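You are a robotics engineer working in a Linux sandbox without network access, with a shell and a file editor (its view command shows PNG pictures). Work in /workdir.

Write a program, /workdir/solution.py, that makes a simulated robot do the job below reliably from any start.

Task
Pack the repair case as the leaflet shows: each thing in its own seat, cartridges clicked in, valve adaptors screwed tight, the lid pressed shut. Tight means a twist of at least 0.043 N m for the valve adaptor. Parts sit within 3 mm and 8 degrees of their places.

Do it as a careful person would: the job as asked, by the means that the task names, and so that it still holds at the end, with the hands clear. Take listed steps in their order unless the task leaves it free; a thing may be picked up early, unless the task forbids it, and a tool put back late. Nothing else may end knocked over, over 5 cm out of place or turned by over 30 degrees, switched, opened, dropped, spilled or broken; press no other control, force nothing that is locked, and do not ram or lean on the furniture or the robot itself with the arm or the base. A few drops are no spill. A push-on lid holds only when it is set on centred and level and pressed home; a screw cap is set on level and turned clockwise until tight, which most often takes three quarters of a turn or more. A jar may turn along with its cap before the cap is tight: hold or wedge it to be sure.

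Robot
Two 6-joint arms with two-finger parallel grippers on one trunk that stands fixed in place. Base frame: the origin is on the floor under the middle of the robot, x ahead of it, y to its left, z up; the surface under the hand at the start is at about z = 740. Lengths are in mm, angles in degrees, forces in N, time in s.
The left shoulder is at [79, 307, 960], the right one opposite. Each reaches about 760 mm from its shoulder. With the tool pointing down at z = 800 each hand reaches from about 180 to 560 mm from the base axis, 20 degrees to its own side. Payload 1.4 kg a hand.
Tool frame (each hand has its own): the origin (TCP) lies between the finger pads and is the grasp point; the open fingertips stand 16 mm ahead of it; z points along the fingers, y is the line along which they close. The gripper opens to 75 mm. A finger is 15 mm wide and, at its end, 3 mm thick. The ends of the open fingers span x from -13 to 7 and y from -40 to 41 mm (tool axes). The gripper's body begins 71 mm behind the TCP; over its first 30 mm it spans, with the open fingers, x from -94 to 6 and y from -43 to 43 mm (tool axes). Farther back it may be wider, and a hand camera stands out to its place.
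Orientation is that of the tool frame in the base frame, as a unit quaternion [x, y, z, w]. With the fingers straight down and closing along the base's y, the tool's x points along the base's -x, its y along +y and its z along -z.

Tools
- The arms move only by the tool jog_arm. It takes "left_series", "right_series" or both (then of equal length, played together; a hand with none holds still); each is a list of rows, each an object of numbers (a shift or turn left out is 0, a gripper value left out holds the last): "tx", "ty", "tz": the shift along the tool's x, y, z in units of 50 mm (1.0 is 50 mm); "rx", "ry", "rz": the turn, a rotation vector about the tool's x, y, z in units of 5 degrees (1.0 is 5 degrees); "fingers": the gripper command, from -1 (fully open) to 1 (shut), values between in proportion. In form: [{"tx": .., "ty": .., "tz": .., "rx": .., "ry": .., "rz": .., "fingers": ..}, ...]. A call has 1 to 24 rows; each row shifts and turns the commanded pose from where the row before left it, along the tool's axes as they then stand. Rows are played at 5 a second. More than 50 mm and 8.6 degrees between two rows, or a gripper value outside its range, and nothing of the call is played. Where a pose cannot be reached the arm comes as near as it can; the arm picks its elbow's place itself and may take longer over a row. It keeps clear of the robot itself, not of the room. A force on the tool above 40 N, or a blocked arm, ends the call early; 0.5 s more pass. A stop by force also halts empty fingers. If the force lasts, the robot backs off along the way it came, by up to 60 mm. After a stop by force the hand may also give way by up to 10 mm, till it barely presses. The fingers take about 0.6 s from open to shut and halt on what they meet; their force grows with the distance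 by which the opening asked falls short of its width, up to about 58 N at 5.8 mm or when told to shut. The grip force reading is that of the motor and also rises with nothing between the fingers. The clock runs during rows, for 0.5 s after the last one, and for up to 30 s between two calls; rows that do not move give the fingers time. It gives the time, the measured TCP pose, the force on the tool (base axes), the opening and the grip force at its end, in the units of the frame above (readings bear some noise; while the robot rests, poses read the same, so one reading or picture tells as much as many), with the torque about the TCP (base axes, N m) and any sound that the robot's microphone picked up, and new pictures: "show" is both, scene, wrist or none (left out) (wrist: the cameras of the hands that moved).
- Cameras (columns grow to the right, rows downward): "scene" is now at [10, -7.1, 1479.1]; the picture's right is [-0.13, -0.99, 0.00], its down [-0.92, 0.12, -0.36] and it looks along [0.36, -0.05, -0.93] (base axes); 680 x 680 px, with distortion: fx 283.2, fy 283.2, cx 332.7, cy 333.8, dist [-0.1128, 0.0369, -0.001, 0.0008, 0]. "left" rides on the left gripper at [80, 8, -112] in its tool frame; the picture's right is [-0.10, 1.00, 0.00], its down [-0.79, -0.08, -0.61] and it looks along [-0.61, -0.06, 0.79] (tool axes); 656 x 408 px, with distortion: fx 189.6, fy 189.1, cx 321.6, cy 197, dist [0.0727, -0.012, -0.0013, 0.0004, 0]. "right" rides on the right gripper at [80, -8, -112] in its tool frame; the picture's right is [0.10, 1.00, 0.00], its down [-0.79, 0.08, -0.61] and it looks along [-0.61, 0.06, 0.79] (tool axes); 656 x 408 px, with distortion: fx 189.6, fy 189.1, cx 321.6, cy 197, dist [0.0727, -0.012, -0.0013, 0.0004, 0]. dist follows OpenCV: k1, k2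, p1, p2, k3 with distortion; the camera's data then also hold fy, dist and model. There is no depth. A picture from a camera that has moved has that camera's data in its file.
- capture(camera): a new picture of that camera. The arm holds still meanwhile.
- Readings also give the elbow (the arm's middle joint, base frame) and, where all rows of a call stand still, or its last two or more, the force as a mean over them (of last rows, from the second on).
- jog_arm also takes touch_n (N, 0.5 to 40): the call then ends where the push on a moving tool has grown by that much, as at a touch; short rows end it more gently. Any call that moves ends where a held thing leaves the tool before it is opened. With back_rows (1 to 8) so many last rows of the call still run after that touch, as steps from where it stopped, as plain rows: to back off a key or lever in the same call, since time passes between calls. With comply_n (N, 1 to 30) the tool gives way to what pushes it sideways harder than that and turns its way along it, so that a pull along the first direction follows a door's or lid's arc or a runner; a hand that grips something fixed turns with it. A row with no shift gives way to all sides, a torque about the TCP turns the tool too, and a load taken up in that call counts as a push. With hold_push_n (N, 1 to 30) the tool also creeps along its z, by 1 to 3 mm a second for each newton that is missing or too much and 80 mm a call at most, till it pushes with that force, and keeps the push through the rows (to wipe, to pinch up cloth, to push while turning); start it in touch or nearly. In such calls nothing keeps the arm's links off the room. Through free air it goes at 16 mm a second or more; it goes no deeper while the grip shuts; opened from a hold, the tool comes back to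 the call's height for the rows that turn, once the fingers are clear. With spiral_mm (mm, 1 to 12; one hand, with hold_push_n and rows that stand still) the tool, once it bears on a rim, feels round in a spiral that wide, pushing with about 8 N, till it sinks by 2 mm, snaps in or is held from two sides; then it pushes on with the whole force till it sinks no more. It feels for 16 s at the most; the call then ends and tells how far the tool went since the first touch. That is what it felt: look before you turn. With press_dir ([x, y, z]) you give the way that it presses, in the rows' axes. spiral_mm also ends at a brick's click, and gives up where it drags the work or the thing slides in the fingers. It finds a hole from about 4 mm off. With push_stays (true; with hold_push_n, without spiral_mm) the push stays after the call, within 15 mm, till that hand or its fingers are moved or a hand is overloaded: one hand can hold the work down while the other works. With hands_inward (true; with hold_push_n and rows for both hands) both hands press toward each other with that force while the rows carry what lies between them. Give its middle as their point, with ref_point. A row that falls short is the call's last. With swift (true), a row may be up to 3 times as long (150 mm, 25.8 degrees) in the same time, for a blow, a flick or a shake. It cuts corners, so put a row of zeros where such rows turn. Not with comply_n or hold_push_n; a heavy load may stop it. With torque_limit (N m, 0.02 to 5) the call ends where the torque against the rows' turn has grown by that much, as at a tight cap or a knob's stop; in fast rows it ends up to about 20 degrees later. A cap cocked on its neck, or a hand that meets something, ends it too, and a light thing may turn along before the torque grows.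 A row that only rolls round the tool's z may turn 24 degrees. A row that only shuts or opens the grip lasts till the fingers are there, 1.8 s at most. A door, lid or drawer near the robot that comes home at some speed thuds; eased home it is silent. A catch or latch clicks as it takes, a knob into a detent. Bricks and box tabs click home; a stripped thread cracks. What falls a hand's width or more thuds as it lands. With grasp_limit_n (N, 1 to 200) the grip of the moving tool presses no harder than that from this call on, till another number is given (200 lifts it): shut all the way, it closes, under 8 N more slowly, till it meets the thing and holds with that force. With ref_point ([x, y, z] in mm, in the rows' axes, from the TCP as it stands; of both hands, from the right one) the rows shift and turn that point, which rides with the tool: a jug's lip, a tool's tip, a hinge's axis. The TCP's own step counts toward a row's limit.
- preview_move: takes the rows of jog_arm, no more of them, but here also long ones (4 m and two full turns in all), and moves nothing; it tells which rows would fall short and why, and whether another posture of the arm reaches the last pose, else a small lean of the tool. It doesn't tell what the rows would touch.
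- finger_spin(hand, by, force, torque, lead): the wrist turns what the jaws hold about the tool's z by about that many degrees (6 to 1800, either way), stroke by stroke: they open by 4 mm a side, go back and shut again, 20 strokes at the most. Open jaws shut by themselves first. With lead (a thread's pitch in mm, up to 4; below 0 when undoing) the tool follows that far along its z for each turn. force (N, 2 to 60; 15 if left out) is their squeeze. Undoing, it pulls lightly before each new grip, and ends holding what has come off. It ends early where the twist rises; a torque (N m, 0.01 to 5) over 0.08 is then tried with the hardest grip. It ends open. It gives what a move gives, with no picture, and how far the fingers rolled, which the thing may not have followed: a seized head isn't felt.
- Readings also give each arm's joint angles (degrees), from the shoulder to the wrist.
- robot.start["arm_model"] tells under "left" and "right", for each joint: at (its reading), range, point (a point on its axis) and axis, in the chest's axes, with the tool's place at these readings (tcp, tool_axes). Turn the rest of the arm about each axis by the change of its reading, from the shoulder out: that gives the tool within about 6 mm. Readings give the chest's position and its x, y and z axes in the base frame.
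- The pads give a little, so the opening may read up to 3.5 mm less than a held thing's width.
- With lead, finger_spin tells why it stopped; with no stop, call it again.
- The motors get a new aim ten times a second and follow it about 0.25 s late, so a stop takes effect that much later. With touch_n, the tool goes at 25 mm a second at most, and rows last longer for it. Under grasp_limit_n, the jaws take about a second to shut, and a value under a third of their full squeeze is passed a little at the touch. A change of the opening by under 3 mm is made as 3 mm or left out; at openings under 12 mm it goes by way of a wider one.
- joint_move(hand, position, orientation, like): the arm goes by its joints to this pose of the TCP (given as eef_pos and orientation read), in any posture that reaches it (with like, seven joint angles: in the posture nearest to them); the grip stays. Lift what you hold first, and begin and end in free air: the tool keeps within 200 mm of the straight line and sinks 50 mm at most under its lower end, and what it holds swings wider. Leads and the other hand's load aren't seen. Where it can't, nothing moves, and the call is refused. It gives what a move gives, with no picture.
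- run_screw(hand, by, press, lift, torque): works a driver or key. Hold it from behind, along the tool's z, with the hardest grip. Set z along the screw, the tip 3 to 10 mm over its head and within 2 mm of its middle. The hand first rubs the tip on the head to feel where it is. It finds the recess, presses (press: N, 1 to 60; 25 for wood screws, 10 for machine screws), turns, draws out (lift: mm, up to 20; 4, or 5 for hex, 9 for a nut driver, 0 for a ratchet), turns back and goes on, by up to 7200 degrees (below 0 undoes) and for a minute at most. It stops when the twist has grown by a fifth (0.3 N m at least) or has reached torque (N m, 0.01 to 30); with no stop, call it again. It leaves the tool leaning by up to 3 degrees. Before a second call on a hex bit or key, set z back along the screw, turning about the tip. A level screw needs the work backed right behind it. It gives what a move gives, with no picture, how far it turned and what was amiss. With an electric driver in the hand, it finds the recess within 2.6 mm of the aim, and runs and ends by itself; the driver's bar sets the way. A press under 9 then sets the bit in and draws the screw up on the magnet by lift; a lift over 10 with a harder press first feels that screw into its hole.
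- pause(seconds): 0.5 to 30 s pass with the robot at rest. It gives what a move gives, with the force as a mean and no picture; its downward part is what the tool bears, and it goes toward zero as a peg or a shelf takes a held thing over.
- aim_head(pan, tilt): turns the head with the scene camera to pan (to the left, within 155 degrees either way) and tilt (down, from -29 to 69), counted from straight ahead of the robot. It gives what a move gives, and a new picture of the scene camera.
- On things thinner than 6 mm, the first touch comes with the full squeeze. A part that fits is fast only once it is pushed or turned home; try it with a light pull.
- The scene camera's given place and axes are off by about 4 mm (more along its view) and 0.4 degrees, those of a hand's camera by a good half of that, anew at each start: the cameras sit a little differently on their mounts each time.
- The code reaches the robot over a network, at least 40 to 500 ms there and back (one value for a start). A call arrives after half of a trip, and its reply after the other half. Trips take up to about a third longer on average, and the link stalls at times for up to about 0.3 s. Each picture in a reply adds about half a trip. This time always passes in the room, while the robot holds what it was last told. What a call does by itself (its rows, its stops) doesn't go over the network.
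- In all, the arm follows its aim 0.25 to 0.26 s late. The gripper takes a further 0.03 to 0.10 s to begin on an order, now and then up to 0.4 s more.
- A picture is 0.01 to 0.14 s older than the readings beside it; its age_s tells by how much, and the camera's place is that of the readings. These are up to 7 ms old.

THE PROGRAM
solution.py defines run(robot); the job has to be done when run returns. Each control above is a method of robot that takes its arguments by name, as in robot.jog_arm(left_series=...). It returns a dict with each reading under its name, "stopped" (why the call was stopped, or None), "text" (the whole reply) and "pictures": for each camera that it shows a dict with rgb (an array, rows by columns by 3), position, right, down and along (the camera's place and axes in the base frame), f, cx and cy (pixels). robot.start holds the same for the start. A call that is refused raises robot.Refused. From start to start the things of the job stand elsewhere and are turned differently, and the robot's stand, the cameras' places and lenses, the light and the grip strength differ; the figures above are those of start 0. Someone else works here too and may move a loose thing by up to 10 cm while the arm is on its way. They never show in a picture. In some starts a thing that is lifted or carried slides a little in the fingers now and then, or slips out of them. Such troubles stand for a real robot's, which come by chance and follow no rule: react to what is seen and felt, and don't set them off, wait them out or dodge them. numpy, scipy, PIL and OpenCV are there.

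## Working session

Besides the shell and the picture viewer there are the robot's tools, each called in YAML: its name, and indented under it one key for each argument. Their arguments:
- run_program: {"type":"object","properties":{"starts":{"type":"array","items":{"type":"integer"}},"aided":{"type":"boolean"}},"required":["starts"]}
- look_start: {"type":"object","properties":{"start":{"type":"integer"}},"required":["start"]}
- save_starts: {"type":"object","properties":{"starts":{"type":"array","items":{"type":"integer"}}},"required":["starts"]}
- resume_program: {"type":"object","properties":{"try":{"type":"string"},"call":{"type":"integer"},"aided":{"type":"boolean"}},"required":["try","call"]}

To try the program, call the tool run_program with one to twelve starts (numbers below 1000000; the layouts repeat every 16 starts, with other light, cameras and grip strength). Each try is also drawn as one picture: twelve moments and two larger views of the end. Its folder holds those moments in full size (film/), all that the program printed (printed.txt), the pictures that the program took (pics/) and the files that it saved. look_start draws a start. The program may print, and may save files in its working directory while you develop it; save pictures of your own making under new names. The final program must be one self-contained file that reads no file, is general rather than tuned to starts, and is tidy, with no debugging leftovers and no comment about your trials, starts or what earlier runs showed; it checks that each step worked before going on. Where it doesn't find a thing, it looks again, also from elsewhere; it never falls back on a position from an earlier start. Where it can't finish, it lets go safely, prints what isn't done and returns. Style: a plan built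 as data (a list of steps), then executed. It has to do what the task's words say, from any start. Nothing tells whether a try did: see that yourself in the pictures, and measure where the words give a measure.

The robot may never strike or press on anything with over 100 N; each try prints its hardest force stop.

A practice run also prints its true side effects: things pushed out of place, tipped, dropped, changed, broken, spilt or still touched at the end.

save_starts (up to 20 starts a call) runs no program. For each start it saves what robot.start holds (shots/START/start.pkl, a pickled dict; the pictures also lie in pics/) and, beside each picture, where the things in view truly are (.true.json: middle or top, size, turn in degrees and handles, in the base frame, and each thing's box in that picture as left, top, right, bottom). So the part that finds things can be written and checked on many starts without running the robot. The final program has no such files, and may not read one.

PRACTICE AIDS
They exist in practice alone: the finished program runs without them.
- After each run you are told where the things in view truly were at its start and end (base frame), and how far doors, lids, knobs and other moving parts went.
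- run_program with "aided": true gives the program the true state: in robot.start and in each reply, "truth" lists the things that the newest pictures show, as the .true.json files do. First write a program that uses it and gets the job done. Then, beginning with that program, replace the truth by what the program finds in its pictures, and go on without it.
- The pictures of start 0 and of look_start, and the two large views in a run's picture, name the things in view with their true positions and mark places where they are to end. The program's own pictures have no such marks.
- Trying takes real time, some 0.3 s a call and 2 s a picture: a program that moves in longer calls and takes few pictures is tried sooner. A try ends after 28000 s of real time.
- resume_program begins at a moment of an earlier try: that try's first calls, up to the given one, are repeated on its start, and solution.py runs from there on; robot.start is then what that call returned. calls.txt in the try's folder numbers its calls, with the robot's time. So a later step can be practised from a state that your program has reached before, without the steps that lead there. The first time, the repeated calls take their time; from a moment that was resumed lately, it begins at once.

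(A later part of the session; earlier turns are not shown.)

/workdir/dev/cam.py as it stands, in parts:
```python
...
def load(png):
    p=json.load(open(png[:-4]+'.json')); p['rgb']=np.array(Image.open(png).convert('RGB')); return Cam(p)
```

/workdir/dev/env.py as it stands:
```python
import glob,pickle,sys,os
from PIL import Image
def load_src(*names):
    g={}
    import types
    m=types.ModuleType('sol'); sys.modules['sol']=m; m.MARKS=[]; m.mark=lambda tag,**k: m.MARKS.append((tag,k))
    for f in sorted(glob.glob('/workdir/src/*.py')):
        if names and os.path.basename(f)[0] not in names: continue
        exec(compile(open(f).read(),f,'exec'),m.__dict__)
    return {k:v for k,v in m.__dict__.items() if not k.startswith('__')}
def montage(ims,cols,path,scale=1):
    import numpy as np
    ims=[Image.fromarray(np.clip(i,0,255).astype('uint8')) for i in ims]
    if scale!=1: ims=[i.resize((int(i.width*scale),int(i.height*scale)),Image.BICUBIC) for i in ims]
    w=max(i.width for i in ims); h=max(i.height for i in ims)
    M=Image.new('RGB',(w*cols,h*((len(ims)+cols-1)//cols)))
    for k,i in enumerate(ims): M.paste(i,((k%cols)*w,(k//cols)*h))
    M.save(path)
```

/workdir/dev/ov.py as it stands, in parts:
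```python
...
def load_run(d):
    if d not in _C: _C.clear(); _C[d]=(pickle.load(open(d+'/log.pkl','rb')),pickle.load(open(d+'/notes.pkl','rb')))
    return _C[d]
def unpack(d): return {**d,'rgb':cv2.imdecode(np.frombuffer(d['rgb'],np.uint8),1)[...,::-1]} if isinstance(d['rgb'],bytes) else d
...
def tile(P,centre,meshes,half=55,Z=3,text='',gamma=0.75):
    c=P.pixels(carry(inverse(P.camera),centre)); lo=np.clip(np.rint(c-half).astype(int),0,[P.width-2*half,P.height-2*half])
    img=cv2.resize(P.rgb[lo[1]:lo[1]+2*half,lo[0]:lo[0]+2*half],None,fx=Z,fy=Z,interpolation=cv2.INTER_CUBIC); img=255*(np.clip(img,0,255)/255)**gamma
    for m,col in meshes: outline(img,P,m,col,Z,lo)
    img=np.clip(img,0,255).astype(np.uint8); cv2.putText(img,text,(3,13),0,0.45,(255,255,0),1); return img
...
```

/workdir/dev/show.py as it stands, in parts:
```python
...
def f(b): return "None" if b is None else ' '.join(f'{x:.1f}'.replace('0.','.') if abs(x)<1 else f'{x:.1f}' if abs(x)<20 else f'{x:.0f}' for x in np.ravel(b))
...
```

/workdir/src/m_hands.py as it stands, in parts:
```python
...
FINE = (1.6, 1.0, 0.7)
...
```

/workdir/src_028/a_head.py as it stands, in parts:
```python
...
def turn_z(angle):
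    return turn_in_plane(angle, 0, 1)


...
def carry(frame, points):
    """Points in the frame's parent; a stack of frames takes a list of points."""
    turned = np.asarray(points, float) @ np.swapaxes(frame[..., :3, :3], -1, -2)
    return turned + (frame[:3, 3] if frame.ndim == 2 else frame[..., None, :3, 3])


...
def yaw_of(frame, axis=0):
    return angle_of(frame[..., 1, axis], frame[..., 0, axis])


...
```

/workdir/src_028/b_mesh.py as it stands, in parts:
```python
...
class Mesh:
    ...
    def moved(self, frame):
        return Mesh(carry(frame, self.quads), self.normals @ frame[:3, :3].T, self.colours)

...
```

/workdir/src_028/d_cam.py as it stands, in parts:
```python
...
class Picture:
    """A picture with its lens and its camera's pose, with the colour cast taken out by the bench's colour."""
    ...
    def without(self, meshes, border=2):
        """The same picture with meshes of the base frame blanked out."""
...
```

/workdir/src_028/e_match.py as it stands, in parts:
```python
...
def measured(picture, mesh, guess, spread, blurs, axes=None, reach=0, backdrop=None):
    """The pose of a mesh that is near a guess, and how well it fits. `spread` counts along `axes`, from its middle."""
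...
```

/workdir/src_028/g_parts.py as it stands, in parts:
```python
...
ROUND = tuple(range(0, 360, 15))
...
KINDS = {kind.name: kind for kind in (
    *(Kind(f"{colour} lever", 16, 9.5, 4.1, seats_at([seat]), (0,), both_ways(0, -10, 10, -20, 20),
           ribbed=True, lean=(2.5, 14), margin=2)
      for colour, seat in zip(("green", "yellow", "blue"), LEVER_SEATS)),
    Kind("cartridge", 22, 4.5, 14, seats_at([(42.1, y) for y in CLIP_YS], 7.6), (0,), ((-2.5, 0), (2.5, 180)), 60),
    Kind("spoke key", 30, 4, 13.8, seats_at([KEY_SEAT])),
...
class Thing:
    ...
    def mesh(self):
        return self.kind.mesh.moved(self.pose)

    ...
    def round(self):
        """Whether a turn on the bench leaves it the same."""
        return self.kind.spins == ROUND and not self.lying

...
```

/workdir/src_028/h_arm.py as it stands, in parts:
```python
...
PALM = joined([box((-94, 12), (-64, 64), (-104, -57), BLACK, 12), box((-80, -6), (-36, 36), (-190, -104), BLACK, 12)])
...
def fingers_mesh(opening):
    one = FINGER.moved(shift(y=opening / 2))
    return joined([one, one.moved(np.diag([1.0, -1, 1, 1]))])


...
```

```bash
cd /workdir/dev; cat > cl.py <<'E'
from ov import *
import glob,ov
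G=measured.__globals__
data=[]
import os
if os.path.exists('/tmp/cl.pkl'): data=pickle.load(open('/tmp/cl.pkl','rb'))
else:
    for d in sorted(glob.glob('../runs/02[78]*')):
        log,notes=load_run(d)
        for t,i,k in notes:
            if t=='load' and k['kind'] in('chalk','valve adaptor','lamp cell'):
                for j in range(i,-1,-1):
                    if k['side'] in log[j][2].get('pictures',{}): break
                data.append((d[-2:],i,k,log[j][2]['pictures'][k['side']],log[j][2][k['side']+'_width']))
    pickle.dump(data,open('/tmp/cl.pkl','wb'))
T0=G['TONES'].copy(); P0=G['painter']; out=[]
for run,i,k,pic,op in data:
    if sys.argv[1] not in k['kind']: continue
    P=Picture(unpack(pic)); P.camera=k['camera']; K=KINDS[k['kind']]; tool=k['tool']
    Q=P.without([m.moved(tool) for m in (PALM,fingers_mesh(op))],1); across=turn_z(yaw_of(tool,1)-90)[:3,:3]
    s=f"{run} {i}"; ms=[]
    for w,flat,col in((1,False,(255,0,255)),(1,True,None),(3,False,(0,255,0)),(3,True,None),(8,False,None)):
        G['TONES']=T0*np.float32([[1],[w],[w]]); G['painter']=lambda m,b=None: P0(m,b,flat)
        found,score=measured(Q,K.mesh,k['guess'],[2,.7,.12,.05,.05,.01],FINE,across)
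        e=across.T@(found-k['guess'])[:3,3]; s+=f" | {score:5.2f} {e[0]:4.1f} {e[1]:4.1f}"
        if col: out.append(tile(P,carry(found,K.centre),[(K.mesh.moved(found),col)],27,4,f"{run} {score:.2f}"))
    print(s)
montage(out[:24],6,'/workdir/v/ov.png')
E
python3 cl.py adaptor; cp ../v/ov.png ../v/a.png; python3 cl.py cell;  python3 cl.py chalk
```

```text
17 808 |  0.28  0.5 -0.1 |  0.57  1.2  0.1 |  0.56  0.9  0.1 |  0.75  1.1  0.2 |  0.63  1.0  0.1
17 965 |  0.36  0.5 -0.2 |  0.57  1.2  0.1 |  0.57  1.0  0.0 |  0.74  1.2  0.1 |  0.63  1.1  0.1
18 572 |  0.46  0.0 -0.5 |  0.60  0.9 -0.4 |  0.60  0.6 -0.5 |  0.78  0.9 -0.4 |  0.67  0.7 -0.5
18 736 |  0.43  0.3 -0.4 |  0.56  1.0 -0.4 |  0.58  0.6 -0.5 |  0.75  0.9 -0.5 |  0.64  0.7 -0.5
19 776 |  0.32 -0.2  0.2 |  0.62  0.9  0.1 |  0.45  0.5  0.2 |  0.74  0.9  0.2 |  0.53  0.7  0.3
19 1159 |  0.28 -0.1  0.0 |  0.62  1.3 -0.1 |  0.50  1.1  0.2 |  0.79  1.3  0.0 |  0.59  1.2  0.2
20 787 |  0.66  0.0 -0.2 |  0.68  0.5 -0.4 |  0.73  0.3 -0.3 |  0.80  0.6 -0.4 |  0.77  0.4 -0.4
20 956 |  0.64  0.7 -0.3 |  0.64  1.3 -0.5 |  0.72  1.1 -0.4 |  0.76  1.3 -0.4 |  0.74  1.2 -0.5
20 982 |  0.64 -0.6 -0.0 |  0.68  0.0 -0.3 |  0.73 -0.3 -0.3 |  0.77 -0.0 -0.3 |  0.76 -0.2 -0.3
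22 541 |  0.24  0.9  0.4 |  0.59  1.4 -0.2 |  0.38  0.9  0.3 |  0.65  1.2 -0.0 |  0.43  1.0  0.3
22 926 |  0.26  1.3  0.1 |  0.73  1.4 -0.2 |  0.34  1.1  0.1 |  0.67  1.3 -0.2 |  0.39  1.0  0.1
23 573 |  0.39  0.3  0.1 |  0.84  0.3  0.2 |  0.49  0.2  0.1 |  0.81  0.2  0.1 |  0.54  0.3  0.1
23 748 |  0.49 -0.5 -0.1 |  0.61  0.1  0.2 |  0.60 -0.3 -0.0 |  0.72 -0.0  0.2 |  0.65 -0.2 -0.0
24 514 |  0.47  0.1 -0.2 |  0.64  0.8  0.0 |  0.55  0.4 -0.2 |  0.72  0.6 -0.0 |  0.61  0.5 -0.2
24 678 |  0.34 -0.3 -0.2 |  0.60  0.9 -0.1 |  0.55  0.7  0.0 |  0.81  1.0 -0.1 |  0.64  0.8  0.0
42 487 |  0.47  0.6 -0.2 |  0.63  1.2  0.2 |  0.55  0.8 -0.1 |  0.72  1.2  0.1 |  0.61  0.9 -0.1
42 660 |  0.34  0.2 -0.1 |  0.57  1.0  0.2 |  0.52  0.7  0.2 |  0.75  1.0  0.2 |  0.59  0.8  0.2
17 1100 |  0.78  0.1  0.4 |  0.83  0.4  0.4 |  0.82  0.1  0.5 |  0.55  0.5  0.3 |  0.84  0.1  0.5
17 1138 |  0.57  0.2  0.3 |  0.90  0.6  0.4 |  0.66  0.2  0.1 |  0.79  0.5  0.4 |  0.73  0.2  0.0
18 889 |  0.69  0.2 -0.4 |  0.73  0.7 -0.3 |  0.75  0.0 -0.3 |  0.47  0.5 -0.3 |  0.79  0.0 -0.3
18 1074 |  0.66  0.5 -0.3 |  0.78  1.0 -0.3 |  0.75  0.4 -0.2 |  0.52  0.8 -0.2 |  0.80  0.4 -0.2
19 1549 |  0.62  0.2 -0.2 |  0.83  0.5 -0.0 |  0.76  0.2 -0.3 |  0.58  0.6 -0.0 |  0.82  0.3 -0.3
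19 1586 |  0.68  0.3 -0.0 |  0.87  0.6  0.0 |  0.76  0.4 -0.1 |  0.65  0.6  0.1 |  0.82  0.4 -0.1
20 1113 |  0.73  0.9 -0.4 |  0.84  1.3 -0.3 |  0.78  1.0 -0.4 |  0.72  1.3 -0.3 |  0.83  1.0 -0.4
20 1139 |  0.76  0.8 -0.5 |  0.87  1.0 -0.5 |  0.82  0.9 -0.5 |  0.67  1.0 -0.3 |  0.86  0.9 -0.6
22 1439 |  0.75  0.6 -0.1 |  0.88  0.7 -0.2 |  0.78  0.4 -0.2 |  0.66  0.7 -0.1 |  0.81  0.3 -0.2
22 1489 |  0.77  0.3 -0.1 |  0.83  0.7 -0.2 |  0.78  0.2 -0.1 |  0.64  0.8 -0.2 |  0.77  0.2 -0.1
23 901 |  0.66  0.3  0.3 |  0.94  0.5  0.3 |  0.73  0.2  0.3 |  0.79  0.5  0.2 |  0.77  0.2  0.4
23 929 |  0.80 -0.0  0.3 |  0.82  0.3  0.2 |  0.83 -0.1  0.4 |  0.62  0.3  0.2 |  0.86 -0.1  0.5
24 853 |  0.66 -0.4  0.0 |  0.55  0.0 -0.0 |  0.73 -0.4  0.1 |  0.40  0.1 -0.0 |  0.82 -0.3  0.1
24 903 |  0.66  0.8 -0.0 |  0.89  1.1 -0.1 |  0.71  0.7 -0.0 |  0.76  1.1 -0.1 |  0.74  0.7 -0.0
42 851 |  0.76  0.2  0.3 |  0.65  0.6  0.1 |  0.82  0.3  0.3 |  0.52  0.6  0.1 |  0.86  0.4  0.2
42 1001 |  0.63  1.0  0.1 |  0.87  1.5  0.1 |  0.65  0.9  0.2 |  0.81  1.4  0.2 |  0.69  0.9  0.3
17 1196 |  0.45 -0.3  0.3 |  0.76  0.4  0.8 |  0.65 -0.0  0.4 |  0.85  0.3  0.6 |  0.89  0.2  0.5
18 1129 |  0.21 -1.1 -0.1 |  0.35  0.6  0.1 |  0.46  0.1 -0.1 |  0.76  0.6 -0.0 |  0.85  0.5 -0.0
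20 1194 |  0.15 -1.9 -0.0 |  0.48 -0.5 -0.1 |  0.56 -0.6 -0.3 |  0.80 -0.4 -0.4 |  0.86 -0.5 -0.4
22 1544 |  0.39  0.3 -0.0 |  0.78  0.4  0.0 |  0.59 -0.1 -0.1 |  0.83  0.0 -0.1 |  0.85 -0.3 -0.1
23 1033 | -0.04 -0.7 -0.2 |  0.40 -1.6 -0.8 | -0.09 -0.7 -0.3 |  0.28 -1.7 -0.9 | -0.21  0.1 -0.1
24 969 |  0.40 -0.8 -0.1 |  0.80 -0.7 -0.1 |  0.64 -0.9  0.0 |  0.87 -0.8  0.0 |  0.87 -1.0  0.1
42 1063 |  0.20 -2.2  0.2 |  0.44 -0.2  0.3 |  0.49 -0.6  0.0 |  0.78 -0.2  0.1 |  0.81 -0.2  0.0
```

View /workdir/v/ov.png

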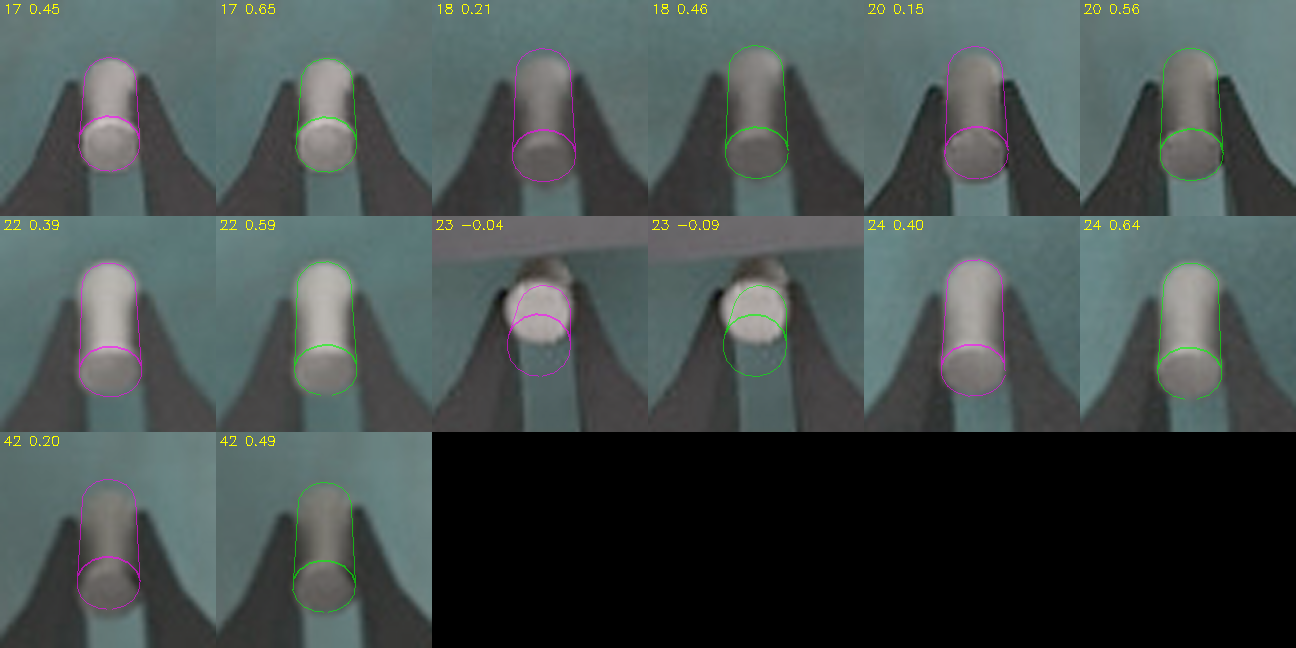

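View /workdir/v/a.png

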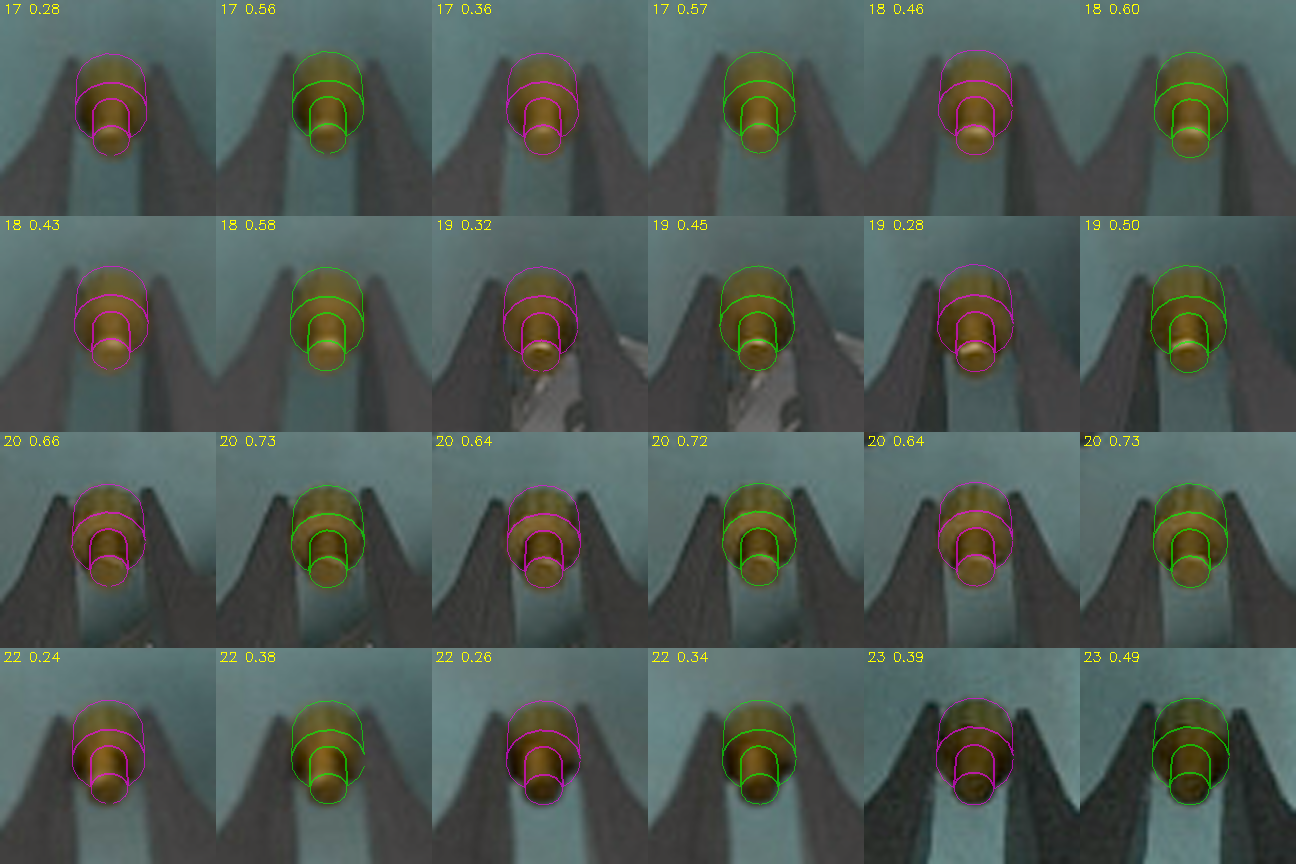

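```bash
cd /workdir/dev; cat > cl2.py <<'E'
from ov import *
import glob,os
G=measured.__globals__
data=[]
if os.path.exists('/tmp/cl2.pkl'): data=pickle.load(open('/tmp/cl2.pkl','rb'))
else:
    for d in sorted(glob.glob('../runs/02[78]*')):
        log,notes=load_run(d)
        for t,i,k in notes:
            if t=='load':
                for j in range(i,-1,-1):
                    if k['side'] in log[j][2].get('pictures',{}): break
                data.append((d[-2:],i,k,log[j][2]['pictures'][k['side']],log[j][2][k['side']+'_width']))
    pickle.dump(data,open('/tmp/cl2.pkl','wb'))
T0=G['TONES'].copy(); R={}
for run,i,k,pic,op in data:
    P=Picture(unpack(pic)); P.camera=k['camera']; K=KINDS[k['kind']]; tool=k['tool']
    Q=P.without([m.moved(tool) for m in (PALM,fingers_mesh(op))],1); across=turn_z(yaw_of(tool,1)-90)[:3,:3]
    row=[]
    for w,reach,bl in((1,0,FINE),(3,0,FINE),(3,9,(2.5,*FINE))):
        G['TONES']=T0*np.float32([[1],[w],[w]])
        found,score=measured(Q,K.mesh,k['guess'],[2,.7,.12,.05,.05,.01 if K.spins==ROUND else .5],bl,across,reach)
        e=across.T@(found-k['guess'])[:3,3]; row+=[score,e[0],e[1]]
    R.setdefault(k['kind'][-7:],[]).append(row)
    if abs(row[1]-row[4])>.9 or abs(row[7]-row[4])>.5 or row[3]<.45: print(run,i,k['kind'],np.round(row,2).tolist())
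np.set_printoptions(precision=2)
for n,r in R.items():
    r=np.array(r); print(n.ljust(8),len(r),'mean',r.mean(0)[:6],'min',r[:,[0,3]].min(0),'sd',r[:,[1,4]].std(0))
E
python3 cl2.py
```

```text
18 1129 chalk [0.21, -1.1, -0.11, 0.46, 0.08, -0.07, 0.46, 0.02, -0.06]
19 1159 valve adaptor [0.28, -0.1, 0.05, 0.5, 1.07, 0.18, 0.5, 1.07, 0.19]
20 584 spoke key [0.51, 0.4, -0.49, 0.42, 0.31, -0.41, 0.41, 0.86, -0.36]
20 1194 chalk [0.15, -1.88, -0.02, 0.56, -0.59, -0.3, 0.56, -0.58, -0.3]
22 464 brake pad [0.44, -0.29, -0.11, 0.6, 1.25, 0.1, 0.62, 1.34, 0.08]
22 541 valve adaptor [0.24, 0.87, 0.41, 0.38, 0.94, 0.28, 0.38, 0.94, 0.28]
22 926 valve adaptor [0.26, 1.28, 0.12, 0.34, 1.13, 0.1, 0.34, 1.11, 0.1]
23 1033 chalk [-0.04, -0.72, -0.23, -0.09, -0.69, -0.25, -0.08, -0.82, -0.3]
24 678 valve adaptor [0.34, -0.29, -0.17, 0.55, 0.68, 0.02, 0.55, 0.68, 0.02]
42 332 spoke key [0.54, 0.15, -0.14, 0.45, 0.09, -0.05, 0.43, 0.42, 0.02]
42 462 brake pad [0.78, 0.61, 0.04, 0.9, 1.17, 0.04, 0.88, 1.69, 0.04]
42 1063 chalk [0.2, -2.22, 0.25, 0.49, -0.61, 0.03, 0.49, -0.6, 0.03]
n lever  8 mean [0.72 0.32 0.04 0.8  0.33 0.05] min [0.54 0.71] sd [1.05 1.01]
w lever  8 mean [ 0.88 -0.43 -0.06  0.92 -0.4  -0.05] min [0.86 0.89] sd [0.78 0.81]
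e lever  8 mean [ 0.74  0.15 -0.03  0.84  0.09 -0.04] min [0.57 0.72] sd [0.27 0.28]
rtridge  18 mean [ 0.58 -0.07  0.34  0.76 -0.05  0.09] min [0.49 0.61] sd [0.71 0.69]
oke key  8 mean [ 0.59  0.01 -0.04  0.51  0.03 -0.02] min [0.51 0.42] sd [0.31 0.29]
tch tin  7 mean [ 0.6   0.52 -0.02  0.64  0.52 -0.04] min [0.47 0.55] sd [0.18 0.2 ]
im tape  8 mean [ 0.79  0.32 -0.02  0.82  0.32 -0.06] min [0.71 0.78] sd [0.37 0.36]
ake pad  23 mean [ 0.7  -0.04 -0.12  0.83  0.31  0.03] min [0.44 0.6 ] sd [0.32 0.42]
adaptor  17 mean [ 0.42  0.21 -0.09  0.55  0.62 -0.07] min [0.24 0.34] sd [0.47 0.42]
mp cell  16 mean [ 0.7   0.37 -0.01  0.76  0.34 -0.02] min [0.57 0.65] sd [0.36 0.36]
or head  9 mean [0.68 0.14 0.01 0.82 0.31 0.01] min [0.57 0.78] sd [0.38 0.42]
chalk    7 mean [ 0.25 -0.96  0.01  0.47 -0.41 -0.03] min [-0.04 -0.09] sd [0.81 0.36]
lue pot  6 mean [0.78 0.1  0.01 0.85 0.29 0.08] min [0.72 0.8 ] sd [0.37 0.41]
lid      7 mean [ 0.79  1.18 -0.1   0.79  1.19 -0.09] min [0.75 0.74] sd [0.52 0.51]
```

```bash
cd /workdir/dev; cat ed.py; grep -n "DECK\|crowding\|band(" ../src/*.py | cut -c1-170; cat ../src/j_calibrate.py | head -30; cat dry.py | head -50
```

```text
def edit(f,*pairs):
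    f=f if f[0]=='/' else '/workdir/src/'+f
    s=open(f).read()
    for a,b in pairs:
        if isinstance(a,tuple):
            i=s.index(a[0]); j=s.index(a[1],i) if a[1] else len(s); s=s[:i]+b+s[j:]
        else:
            assert s.count(a)==1,(f,a,s.count(a)); s=s.replace(a,b)
    open(f,'w').write(s)
../src/e_match.py:6:def band(rgb, weight, blur):
../src/e_match.py:26:    want = band(cv2.GaussianBlur(drawing.colour, (0, 0), 0.8), weight, blur)
../src/e_match.py:28:    real = band(np.where(glare, drawing.colour, picture.rgb[drawing.window]), weight, blur)
../src/e_match.py:40:    whole = band(picture.rgb, visible, blur) * visible[..., None]
../src/e_match.py:113:    bare = band(backdrop[drawing.window], np.float32(~picture.hidden[drawing.window]), 1.6)
../src/e_match.py:120:    detail = band(picture.rgb, np.ones(picture.hidden.shape, np.float32), 0.7)
../src/g_search.py:95:        deck = picture.without([DECK.moved(shift(-6))]).hidden & ~picture.hidden
../src/h_arm.py:58:    def crowding(self, tools, spots):
../src/h_arm.py:66:        return shift(np.maximum.accumulate(self.crowding(tools, finger_spots(self.opening)))) @ tools
../src/i_room.py:4:DECK = box((-100, 162), (-440, 440), (790, 855), BLACK, 40)
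../src/k_grasp.py:50:    fit[near] = arm.crowding(tools[near], np.vstack([BODY_SPOTS, finger_spots(np.max(opening) + 8)[::4]])) <= 2 * leeway
../src/l_bench.py:13:        stamp(self.fixtures, DECK, MAP_CORNER, base=BENCH_Z)
# ---------------------------------------------------------------- where the hands truly are

def find_mount(arm):
    """Correct the place of the hand's camera by where it sees the open fingers."""
    picture = arm.look(with_fingers=True)
    picture.hidden[238:] = True
    found = match(picture, painter(fingers_mesh(arm.opening), flat=True), inverse(arm.mount),
                  [4, 4, 4, 0.01, 0.01, 0.01], (2.5, 1.5, 1.0, 0.7))
    return inverse(found.view) if found.score > 0.6 else arm.mount


def viewpoints(arm, target, terrain, count):
    """Tool poses that look at a point from postures as unlike as can be."""
    yaw, tilt, roll, aside, distance = np.array(list(itertools.product(
        range(-135, 136, 15), (-25, -10, 5, 20, 35), (-25, 0, 25), (-22, 0, 22), (240, 300, 380)))).T
    turns = turn_z(yaw) @ turn_y(-tilt) @ turn_x(roll) @ DOWN
    eyes = turns @ arm.mount @ turn_x(10) @ turn_y(aside) @ shift(z=distance)
    tools = pose(target - eyes[:, :3, 3]) @ turns
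    joints = arm.solve(tools)
    fit = (joint_room(joints) > 8) & (-eyes[:, 2, 2] > 0.6) & (tools[:, 0, 3] > 260) & (tools[:, 2, 3] < 1020)
    fit[fit] = terrain.room(carry(tools[fit], np.vstack([BODY_SPOTS, finger_spots(FULL_OPENING)]))) > 50
    if not fit.any():
        return []
    tools, joints, cost = tools[fit], joints[fit], (np.abs(aside) + np.abs(roll) + np.abs(distance - 300) / 4)[fit]
    chosen = [np.argmin(cost + np.abs(joints[:, 5]) / 2)]
    while len(chosen) < count:
        apart = norm((joints[:, None] - joints[chosen]) * [1, 1, 1, 1, 1.3, 0.5]).min(1)
        chosen.append(np.argmax(apart - 0.3 * cost))
    return list(tools[chosen])

from heads import *
import numpy as np,time,copy
G=load_src(); globals().update(G); np.set_printoptions(precision=0,suppress=True)
from lay import layouts
LAY=layouts()
NM={'rim tape':'rim tape','patch tin':'patch tin','brake pad':'brake pad','marking chalk':'chalk','glue pot':'glue pot','lamp cell':'lamp cell','gas cartridge':'cartridge','tyre lever':None}
if not os.path.exists('dry.pkl'):
    out={}
    for s,(d,T) in enumerate(heads()):
        P=Picture(d).without([m.moved(parking(a)) for a in SIGNS for m in (PALM,fingers_mesh(75))],7); B=Bench(); B.survey(P); B.update(P)
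        for n,p,sz,yaw,tilt in LAY[s]:
            if n in NM and all(norm(t.centre[:2]-p[:2])>26 for t in B.things):
                k=KINDS[NM[n]] if NM[n] else [k for k in B.missing() if 'lever' in k.name][0]; B.things.append(Thing(k,shift(p[0],p[1],740)@turn_z(yaw+90*('pad' in n))))
        for k in B.missing(): print(s,'missing',k.name)
        out[s]=(B.case,cv2.imencode('.png',B.fixtures)[1],cv2.imencode('.png',B.firm.astype('u1'))[1],[(t.kind.name,t.pose) for t in B.things])
    pickle.dump(out,open('dry.pkl','wb'))
D=pickle.load(open('dry.pkl','rb'))
class R: start=pickle.load(open('../shots/0/start.pkl','rb'))
def short(k): return k.name.split()[0 if 'lever' in k.name else -1][:3]
class Mock(Hands):
    def head_picture(s): pass
    def take_stock(s): pass
    def take(s,arm,t,tool,finely):
        arm.load=Load(t,inverse(t.pose)@tool,10,t.pose); s.o.append(f"{short(t.kind)}:{arm.side[0]}{lean_of(tool@DOWN):.0f}"); s.n+=1; return True
    def set_down(s,arm,tool,rest): arm.load.thing.pose=rest; arm.load=None; s.o[-1]+='>'
    def insert(s,arm,seat,presses=()):
        t=arm.load.thing; t.seat,c=s.way_in(arm,seat); t.pose=s.bench.case@t.seat; e=arm.solve(t.pose@arm.load.grasp)[2]; s.o[-1]+=f'/{e:.0f}'*int(e<62)
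    def let_go(s,arm): t=arm.load.thing; arm.load=None; return t
    def check_packed(s,a,t): pass
    def draw_back(s,a): pass
    def drag_case(s,arm,grasp,goal): s.o.append(f"DRAG{arm.side[0]}{lean_of(grasp@DOWN):.0f}{np.r_[(goal-s.bench.case)[:2,3],wrapped(yaw_of(goal)-yaw_of(s.bench.case))]}"); s.bench.move_case(goal)
    def draw_in(s,p,t): s.o.append(f"PULL{short(t.kind)}{t.centre[:2]}{p.arm.side[0]}{lean_of(p.tool@DOWN):.0f}/{p.arm.solve(p.tool)[2]:.0f}{p.way[:2]}"); t.pose=pose(p.way)@t.pose; return True
    def screw_tight(s,t):
        g=shift(*t.seat[:2,3],30)@turn_z(np.array(ROUND))@DOWN@shift(1); s.o[-1]+='~%d'%max(stroke_steps(a,s.bench.case@g,s.bench.terrain(t)).max() for a in s.arms)
        for a in s.arms: a.load=None
def setup(s):
    P=Packer(R); H=P.hands=Mock(R); H.o=[]; H.n=0; B=P.bench=H.bench; P.arms=H.arms
    B.case,f,m,th=D[s]; B.fixtures=cv2.imdecode(f,0); B.firm=cv2.imdecode(m,0)>0; B.things=[Thing(KINDS[n],p) for n,p in th]; B.update=lambda p:None
    return P,H,B
if __name__=='__main__':
  for s in map(int,sys.argv[1:]) if sys.argv[1:] else range(16):
    P,H,B=setup(s); t0=time.time()
    for st in PLAN[1:]:
        try: st.action(P,*st.arguments)
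        except Trouble as e: H.o.append(f'!!{st.text}: {e}!!'); [setattr(a,'load',None) for a in H.arms]
    print(s,f'{time.time()-t0:.0f}s n={H.n}',' '.join(H.o),flush=True)
```

```bash
cd /workdir; cat src/g_search.py
```

```text
# ---------------------------------------------------------------- finding things in a picture

STRANGE = 1.35
LIKELY, SURE = 0.68, 0.88
COARSE = 4


def contrast(rgb):
    """How colours differ from the bench's, with hue counting more than brightness."""
    return (np.sqrt(np.maximum(rgb, 0), dtype=np.float32) - np.sqrt(BENCH_COLOUR)) @ (TONES * np.float32([[1], [2], [2]])).T


def evened(picture):
    """The contrast of a picture against the bench, with uneven light taken out."""
    rgb = cv2.GaussianBlur(picture.rgb, (0, 0), 0.5)
    hue = norm(contrast(rgb * BENCH_COLOUR.sum() / (rgb.sum(2, keepdims=True) + 1)))
    bare = (hue < 1.4) & (rgb[..., 1] > 45)
    for sigma in (40, 14, 9):
        ground = smoothed(rgb, (bare & ~picture.hidden).astype(np.float32) + 1e-4 * (hue < 1.4), sigma)
        result = contrast(rgb * BENCH_COLOUR / np.maximum(ground, 0.4 * BENCH_COLOUR))
        bare = grown((norm(result) > 1.5).astype(np.uint8), 1) == 0
    return result


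def unshaded(image, places):
    """A contrast image without the shadow that runs along the robot's deck."""
    strips = np.where(np.abs(places[..., 1]) < 440, places[..., 0] // 3, -1)
    for strip in range(40, 72):
        values = image[strips == strip]
        if len(values) > 30 and norm(np.median(values[:, 1:], axis=0)) < 1.2:
            image[strips == strip] -= np.median(values, axis=0)
    return image


def from_above(picture, image, z=BENCH_Z):
    """An image as a coarse map of the bench, and which of the map's places are within the picture."""
    rows, columns = np.mgrid[:MAP_SHAPE[0]:COARSE, :MAP_SHAPE[1]:COARSE]
    places = np.stack([columns + MAP_CORNER[0], rows + MAP_CORNER[1], np.full(rows.shape, z)], -1)
    return sample(image, picture.pixels(carry(inverse(picture.camera), places))), picture.frames(places)


def find_case(picture, paint):
    """The pose of the case: of the grey oblongs with bench round them, the one that its drawing fits best."""
    colours, shown = from_above(picture, picture.rgb, BENCH_Z + FLOOR)
    hue = (colours[..., 1:].mean(2) - colours[..., 0]) / (colours.mean(2) + 10)
    grey = np.where(shown, np.clip(1 - np.abs(hue) / 0.13, -1, 1) * np.clip(colours.mean(2) / 90, 0, 1), 0).astype(np.float32)
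    grey[shown & (colours.min(2) > 170)] = -0.3
    around = np.mgrid[:1, -184:185:COARSE, -184:185:COARSE][::-1, 0].transpose(1, 2, 0)
    candidates = []
    for yaw in range(0, 180, 4):
        outside = (np.abs(carry(turn_z(-yaw), around)[..., :2]) - CASE_HALF).max(2)
        fit = cv2.filter2D(grey, -1, ((outside < 0) - 2.0 * (outside > 4) * (outside < 24)).astype(np.float32))
        _, best, _, place = cv2.minMaxLoc(fit)
        candidates.append((best, yaw, MAP_CORNER + np.multiply(place, COARSE)))
    _, yaw, place = max(candidates, key=lambda candidate: candidate[0])
    found = max((match(picture, paint, picture.view_of(shift(*place, BENCH_Z) @ turn_z(yaw + flip)),
                       [15, 15, 0.1, 0.05, 0.05, 6], (2.5, 1.6, 1.0, 0.7)) for flip in (0, 180)), key=lambda each: each.score)
    return picture.camera @ found.view if found.score > 0.5 else None


def filled(picture, mesh):
    """The share of a mesh's drawing where the picture does not have the bench's hue."""
    drawing = draw(picture, mesh.moved(inverse(picture.camera)))
    if drawing is None:
        return 0.5
    red, green, _ = np.moveaxis(picture.rgb[drawing.window], -1, 0)
    cover = drawing.cover * ~picture.hidden[drawing.window]
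    return 1 - ((cover * np.clip((green - red) / (green + 10) / 0.23, 0, 1)).sum() + 2) / (cover.sum() + 4)


def looks_of(kind):
    """The ways a kind may look: steel shines or not, and the tin's label points anywhere."""
    if kind.name == "patch tin":
        label = box((-17, 17), (-5, 5), (17, 19), (205, 210, 195))
        return [joined([kind.mesh, label.moved(turn_z(yaw))]) for yaw in range(0, 180, 30)]
    return [kind.mesh.polished(gain) for gain in {"spoke key": (0.7, 1, 1.45), "cartridge": (0.7, 1.2)}.get(kind.name, (1,))]


@dataclass
class Find:
    """A guess at what a patch of a picture shows: how much of its contrast that explains, and how alike the two are."""
    thing: Thing
    look: Mesh
    gain: float = 0.0
    likeness: float = 0.0


class Search:
    """Explains the patches of a picture that differ from the bench by things, the plainest first."""
    ground, level = BENCH_COLOUR, BENCH_Z

    def __init__(self, picture, known, beyond=False):
        places = picture.at_height(picture.grid(), BENCH_Z)[:, :2].reshape(picture.height, picture.width, 2)
        self.picture, self.contrast = picture.without(known, 1), unshaded(evened(picture), places)
        deck = picture.without([DECK.moved(shift(-6))]).hidden & ~picture.hidden
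        strange, shown = from_above(picture, norm(self.contrast) * ~self.picture.hidden + 9 * deck)
        strange = ((strange > STRANGE) | ~shown).astype(np.uint8)
        lumps, cores = (cv2.morphologyEx(strange, cv2.MORPH_OPEN, disc(radius)) for radius in (3, 10))
        labels = cv2.connectedComponents(lumps)[1]
        self.bulky = grown((np.isin(labels, labels[cores > 0]) * lumps), 1) > 0
        labels = cv2.connectedComponents(np.uint8(~self.bulky), connectivity=4)[1]
        self.top = (labels == np.bincount(labels[~self.bulky], minlength=1).argmax()) & ~(self.bulky | beyond)
        whole_top = cv2.morphologyEx(np.uint8(self.top), cv2.MORPH_CLOSE, disc(16)) & ~(beyond | (cores > 0))
        self.on_top = sample(np.pad(whole_top, 1).astype(np.float32), (places - MAP_CORNER) / COARSE + 1) > 0.5

    def patches(self):
        """The pixels of each patch that is not explained yet."""
        strong = (norm(self.contrast) > STRANGE) & self.on_top & ~self.picture.hidden
        count, labels, boxes, _ = cv2.connectedComponentsWithStats(grown(strong.astype(np.uint8), 1))
        for label in range(1, count):
            left, top, width, height = boxes[label, :4]
            window = np.s_[top:top + height, left:left + width]
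            pixels = np.argwhere((labels[window] == label) & strong[window])[:, ::-1] + [left, top]
            if len(pixels) > 7:
                yield pixels

    def fit(self, thing, look, reach):
        """Draw a thing, and slide the drawing by up to `reach` pixels to where it explains most."""
        picture = self.picture
        drawing = draw(picture, look.moved(picture.view_of(thing.pose)), 3, 2)
        if drawing is None or drawing.cover.sum() < 4:
            return Find(thing, look)
        want = contrast(cv2.GaussianBlur(drawing.colour + (1 - drawing.cover[..., None]) * self.ground, (0, 0), 0.9))
        want -= contrast(self.ground)
        rows, columns = (np.arange(span.start - reach, span.stop + reach) for span in drawing.window)
        inside = ((rows >= 0) & (rows < picture.height))[:, None] & (columns >= 0) & (columns < picture.width)
        area = np.ix_(np.clip(rows, 0, picture.height - 1), np.clip(columns, 0, picture.width - 1))
        visible = ~picture.hidden[area] & inside
        real, weight = self.contrast[area] * visible[..., None], (visible & self.on_top[area]).astype(np.float32)
        overlap = cv2.matchTemplate(real * weight[..., None], want, cv2.TM_CCORR)
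        energy = cv2.matchTemplate(weight, (want ** 2).sum(2), cv2.TM_CCORR)
        energy = np.maximum(energy, 0.6 * (want ** 2).sum())
        scale = np.clip(overlap / energy, 0.7, 1.2)
        _, gain, _, (column, row) = cv2.minMaxLoc(scale * (2 * overlap - scale * energy))
        near = (real * (0.4 + 0.6 * weight[..., None]))[row:row + want.shape[0], column:column + want.shape[1]][grown(drawing.cover, 2) > 0]
        pixel = picture.pixels(carry(inverse(picture.camera), thing.centre)) + [column - reach, row - reach]
        moved = pose(picture.at_height(pixel, thing.centre[2])[0] - thing.centre) @ thing.pose
        return Find(Thing(thing.kind, moved), look, gain, overlap[row, column] / math.sqrt(energy[row, column] * (near ** 2).sum() + 1e-6))

    def best_fit(self, kind, pixels):
        """The way a kind has to lie to explain a patch best."""
        def best(thing, turns, looks, reach):
            return max((self.fit(thing.turned(turn), look, reach) for turn in turns for look in looks), key=lambda find: find.gain)

        finds = []
        for rest in kind.rests():
            centre = carry(rest, kind.centre)
            thing = Thing(kind, pose(self.picture.at_height(np.median(pixels, 0), self.level + centre[2])[0] - centre) @ rest)
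            find = best(thing, thing.headings(15 if kind.size[0] > 60 else 30), looks_of(kind), 2 + int(np.ptp(pixels, axis=0).max() / 2))
            for turns in [(0,)] if thing.round else [(0, -7, 7, 180), (0, -3, 3)]:
                find = best(find.thing, turns, [find.look], 3)
            finds.append(find)
        return max(finds, key=lambda find: find.gain)

    def pass_over(self, things):
        """Blank out known things where they show, which may be a little off where they are thought."""
        shown = [self.fit(thing, thing.kind.mesh, 10).thing for thing in things if self.picture.frames(thing.centre, -20)]
        self.picture = self.picture.without([thing.mesh for thing in shown], 4)
        return self

    def right_way_round(self, thing):
        """A long thing as it is or end for end, whichever fits the picture better."""
        return max(thing, thing.turned(180), key=lambda way: measured(
            self.picture, way.kind.mesh, way.pose, [4, 4, 0.1, 0.05, 0.05, 4], (1.6, 1.0, 0.7))[1])

    def things(self, wanted, middle=(0, 0), radius=np.inf):
        """Find as many as show of a list of kinds, at the patches that come within a radius of a place."""
        wanted, fits, found = list(wanted), {}, []
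        while True:
            choices = []
            for pixels, kind in itertools.product(self.patches(), dict.fromkeys(wanted)):
                key, places = (pixels.tobytes(), kind), self.picture.at_height(pixels[::1 + len(pixels) // 100], BENCH_Z + 8)[:, :2]
                if key not in fits and norm(places - middle[:2]).min() < radius:
                    if 0.3 * kind.span < np.ptp(places, axis=0).max() < 300:
                        fits[key] = self.best_fit(kind, pixels)
                if key in fits and fits[key].likeness > LIKELY:
                    choices.append(((fits[key].likeness > SURE, fits[key].gain * fits[key].likeness ** 2), key))
            if not choices:
                return found
            find = fits.pop(max(choices, key=lambda choice: choice[0])[1])
            mark("find", kind=find.thing.kind.name, likeness=find.likeness, place=find.thing.centre)
            find.thing = self.right_way_round(find.thing) if len(find.thing.kind.spins) == 1 else find.thing
            found.append(find)
            wanted.remove(find.thing.kind)
            self.picture = self.picture.without([find.thing.mesh])
            fits = {key: other for key, other in fits.items() if norm(other.thing.centre - find.thing.centre) > 70}


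class CaseSearch(Search):
    """Explains what differs in the case from a backdrop that shows it with the packed things."""
    ground, level = np.float32(CASE_GREY), BENCH_Z + 10

    def __init__(self, picture, backdrop, case):
        places = carry(inverse(case), picture.at_height(picture.grid(), self.level))[:, :2]
        self.picture, self.on_top = picture, (np.abs(places) < np.add(CASE_HALF, 12)).all(1).reshape(picture.hidden.shape)
        weight = np.float32(self.on_top & ~picture.hidden)
        light = (smoothed(picture.rgb, weight, 30).sum(2) + 1) / (smoothed(backdrop, weight, 30).sum(2) + 1)
        self.contrast = contrast(picture.rgb / light[..., None]) - contrast(cv2.GaussianBlur(backdrop, (0, 0), 0.8))

    def stray(self, kind):
        """The likeliest way for a thing to lie loose in the case."""
        pixels = np.argwhere(self.on_top)[:, ::-1]
        tiles = np.unique(pixels // 70, axis=0, return_inverse=True)[1].ravel()
        find = max((self.best_fit(kind, pixels[tiles == tile]) for tile in np.unique(tiles)), key=lambda find: find.gain * find.likeness ** 2)
        find.thing.astray = True
        return find
```

```bash
cd /workdir/dev; python3 - <<'E'
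from show import *
import glob
R=[]
for d in sorted(glob.glob('../runs/02[4678]*')):
    N=pickle.load(open(d+'/notes.pkl','rb'))
    N=[n for n in N if n[0] in('thing','touch','load','trouble','shut','plan')]
    for a,b,c,e in zip(N,N[1:],N[2:],N[3:]):
        if (a[0],b[0],c[0])==('thing','touch','thing'):
            R.append(c[2]['score']/a[2]['score'])
            if R[-1]<.72: print(d[-11:],c[1],c[2]['kind'],round(a[2]['score'],2),round(c[2]['score'],2),f((c[2]['found']-c[2]['guess'])[:3,3]),e[0],f(e[2].get('off')))
print(len(R),np.percentile(R,[1,5,25,50,75]).round(2).tolist())
E
```

```text
024_start14 418 blue lever 0.75 0.45 -.9 .8 1.2 shut -1.2 -.6
024_start14 435 blue lever 0.67 0.37 -.8 1.4 -3.2 trouble None
024_start14 452 blue lever 0.61 0.33 3.5 -.6 4.4 trouble None
/024_start7 771 valve adaptor 0.82 0.55 .5 3.5 -6.0 shut -.1 .0
/024_start9 1107 chalk 0.74 0.48 23 17.1 -9.9 shut -.2 -1.5
027_start17 151 spoke key 0.59 0.14 20 2.4 -2.4 trouble None
027_start17 192 spoke key 0.47 0.34 27 -6.5 -1.6 shut -.4 .0
027_start19 1149 valve adaptor 0.71 0.48 -.2 -2.5 -3.9 shut -.4 -1.0
028_start23 1026 chalk 0.94 0.32 5.3 -.6 6.3 shut -.4 .4
028_start42 378 rim tape 0.69 0.07 11.4 -.3 -10.6 shut -.3 -.7
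373 [0.56, 0.8, 0.9, 0.96, 1.0]
```

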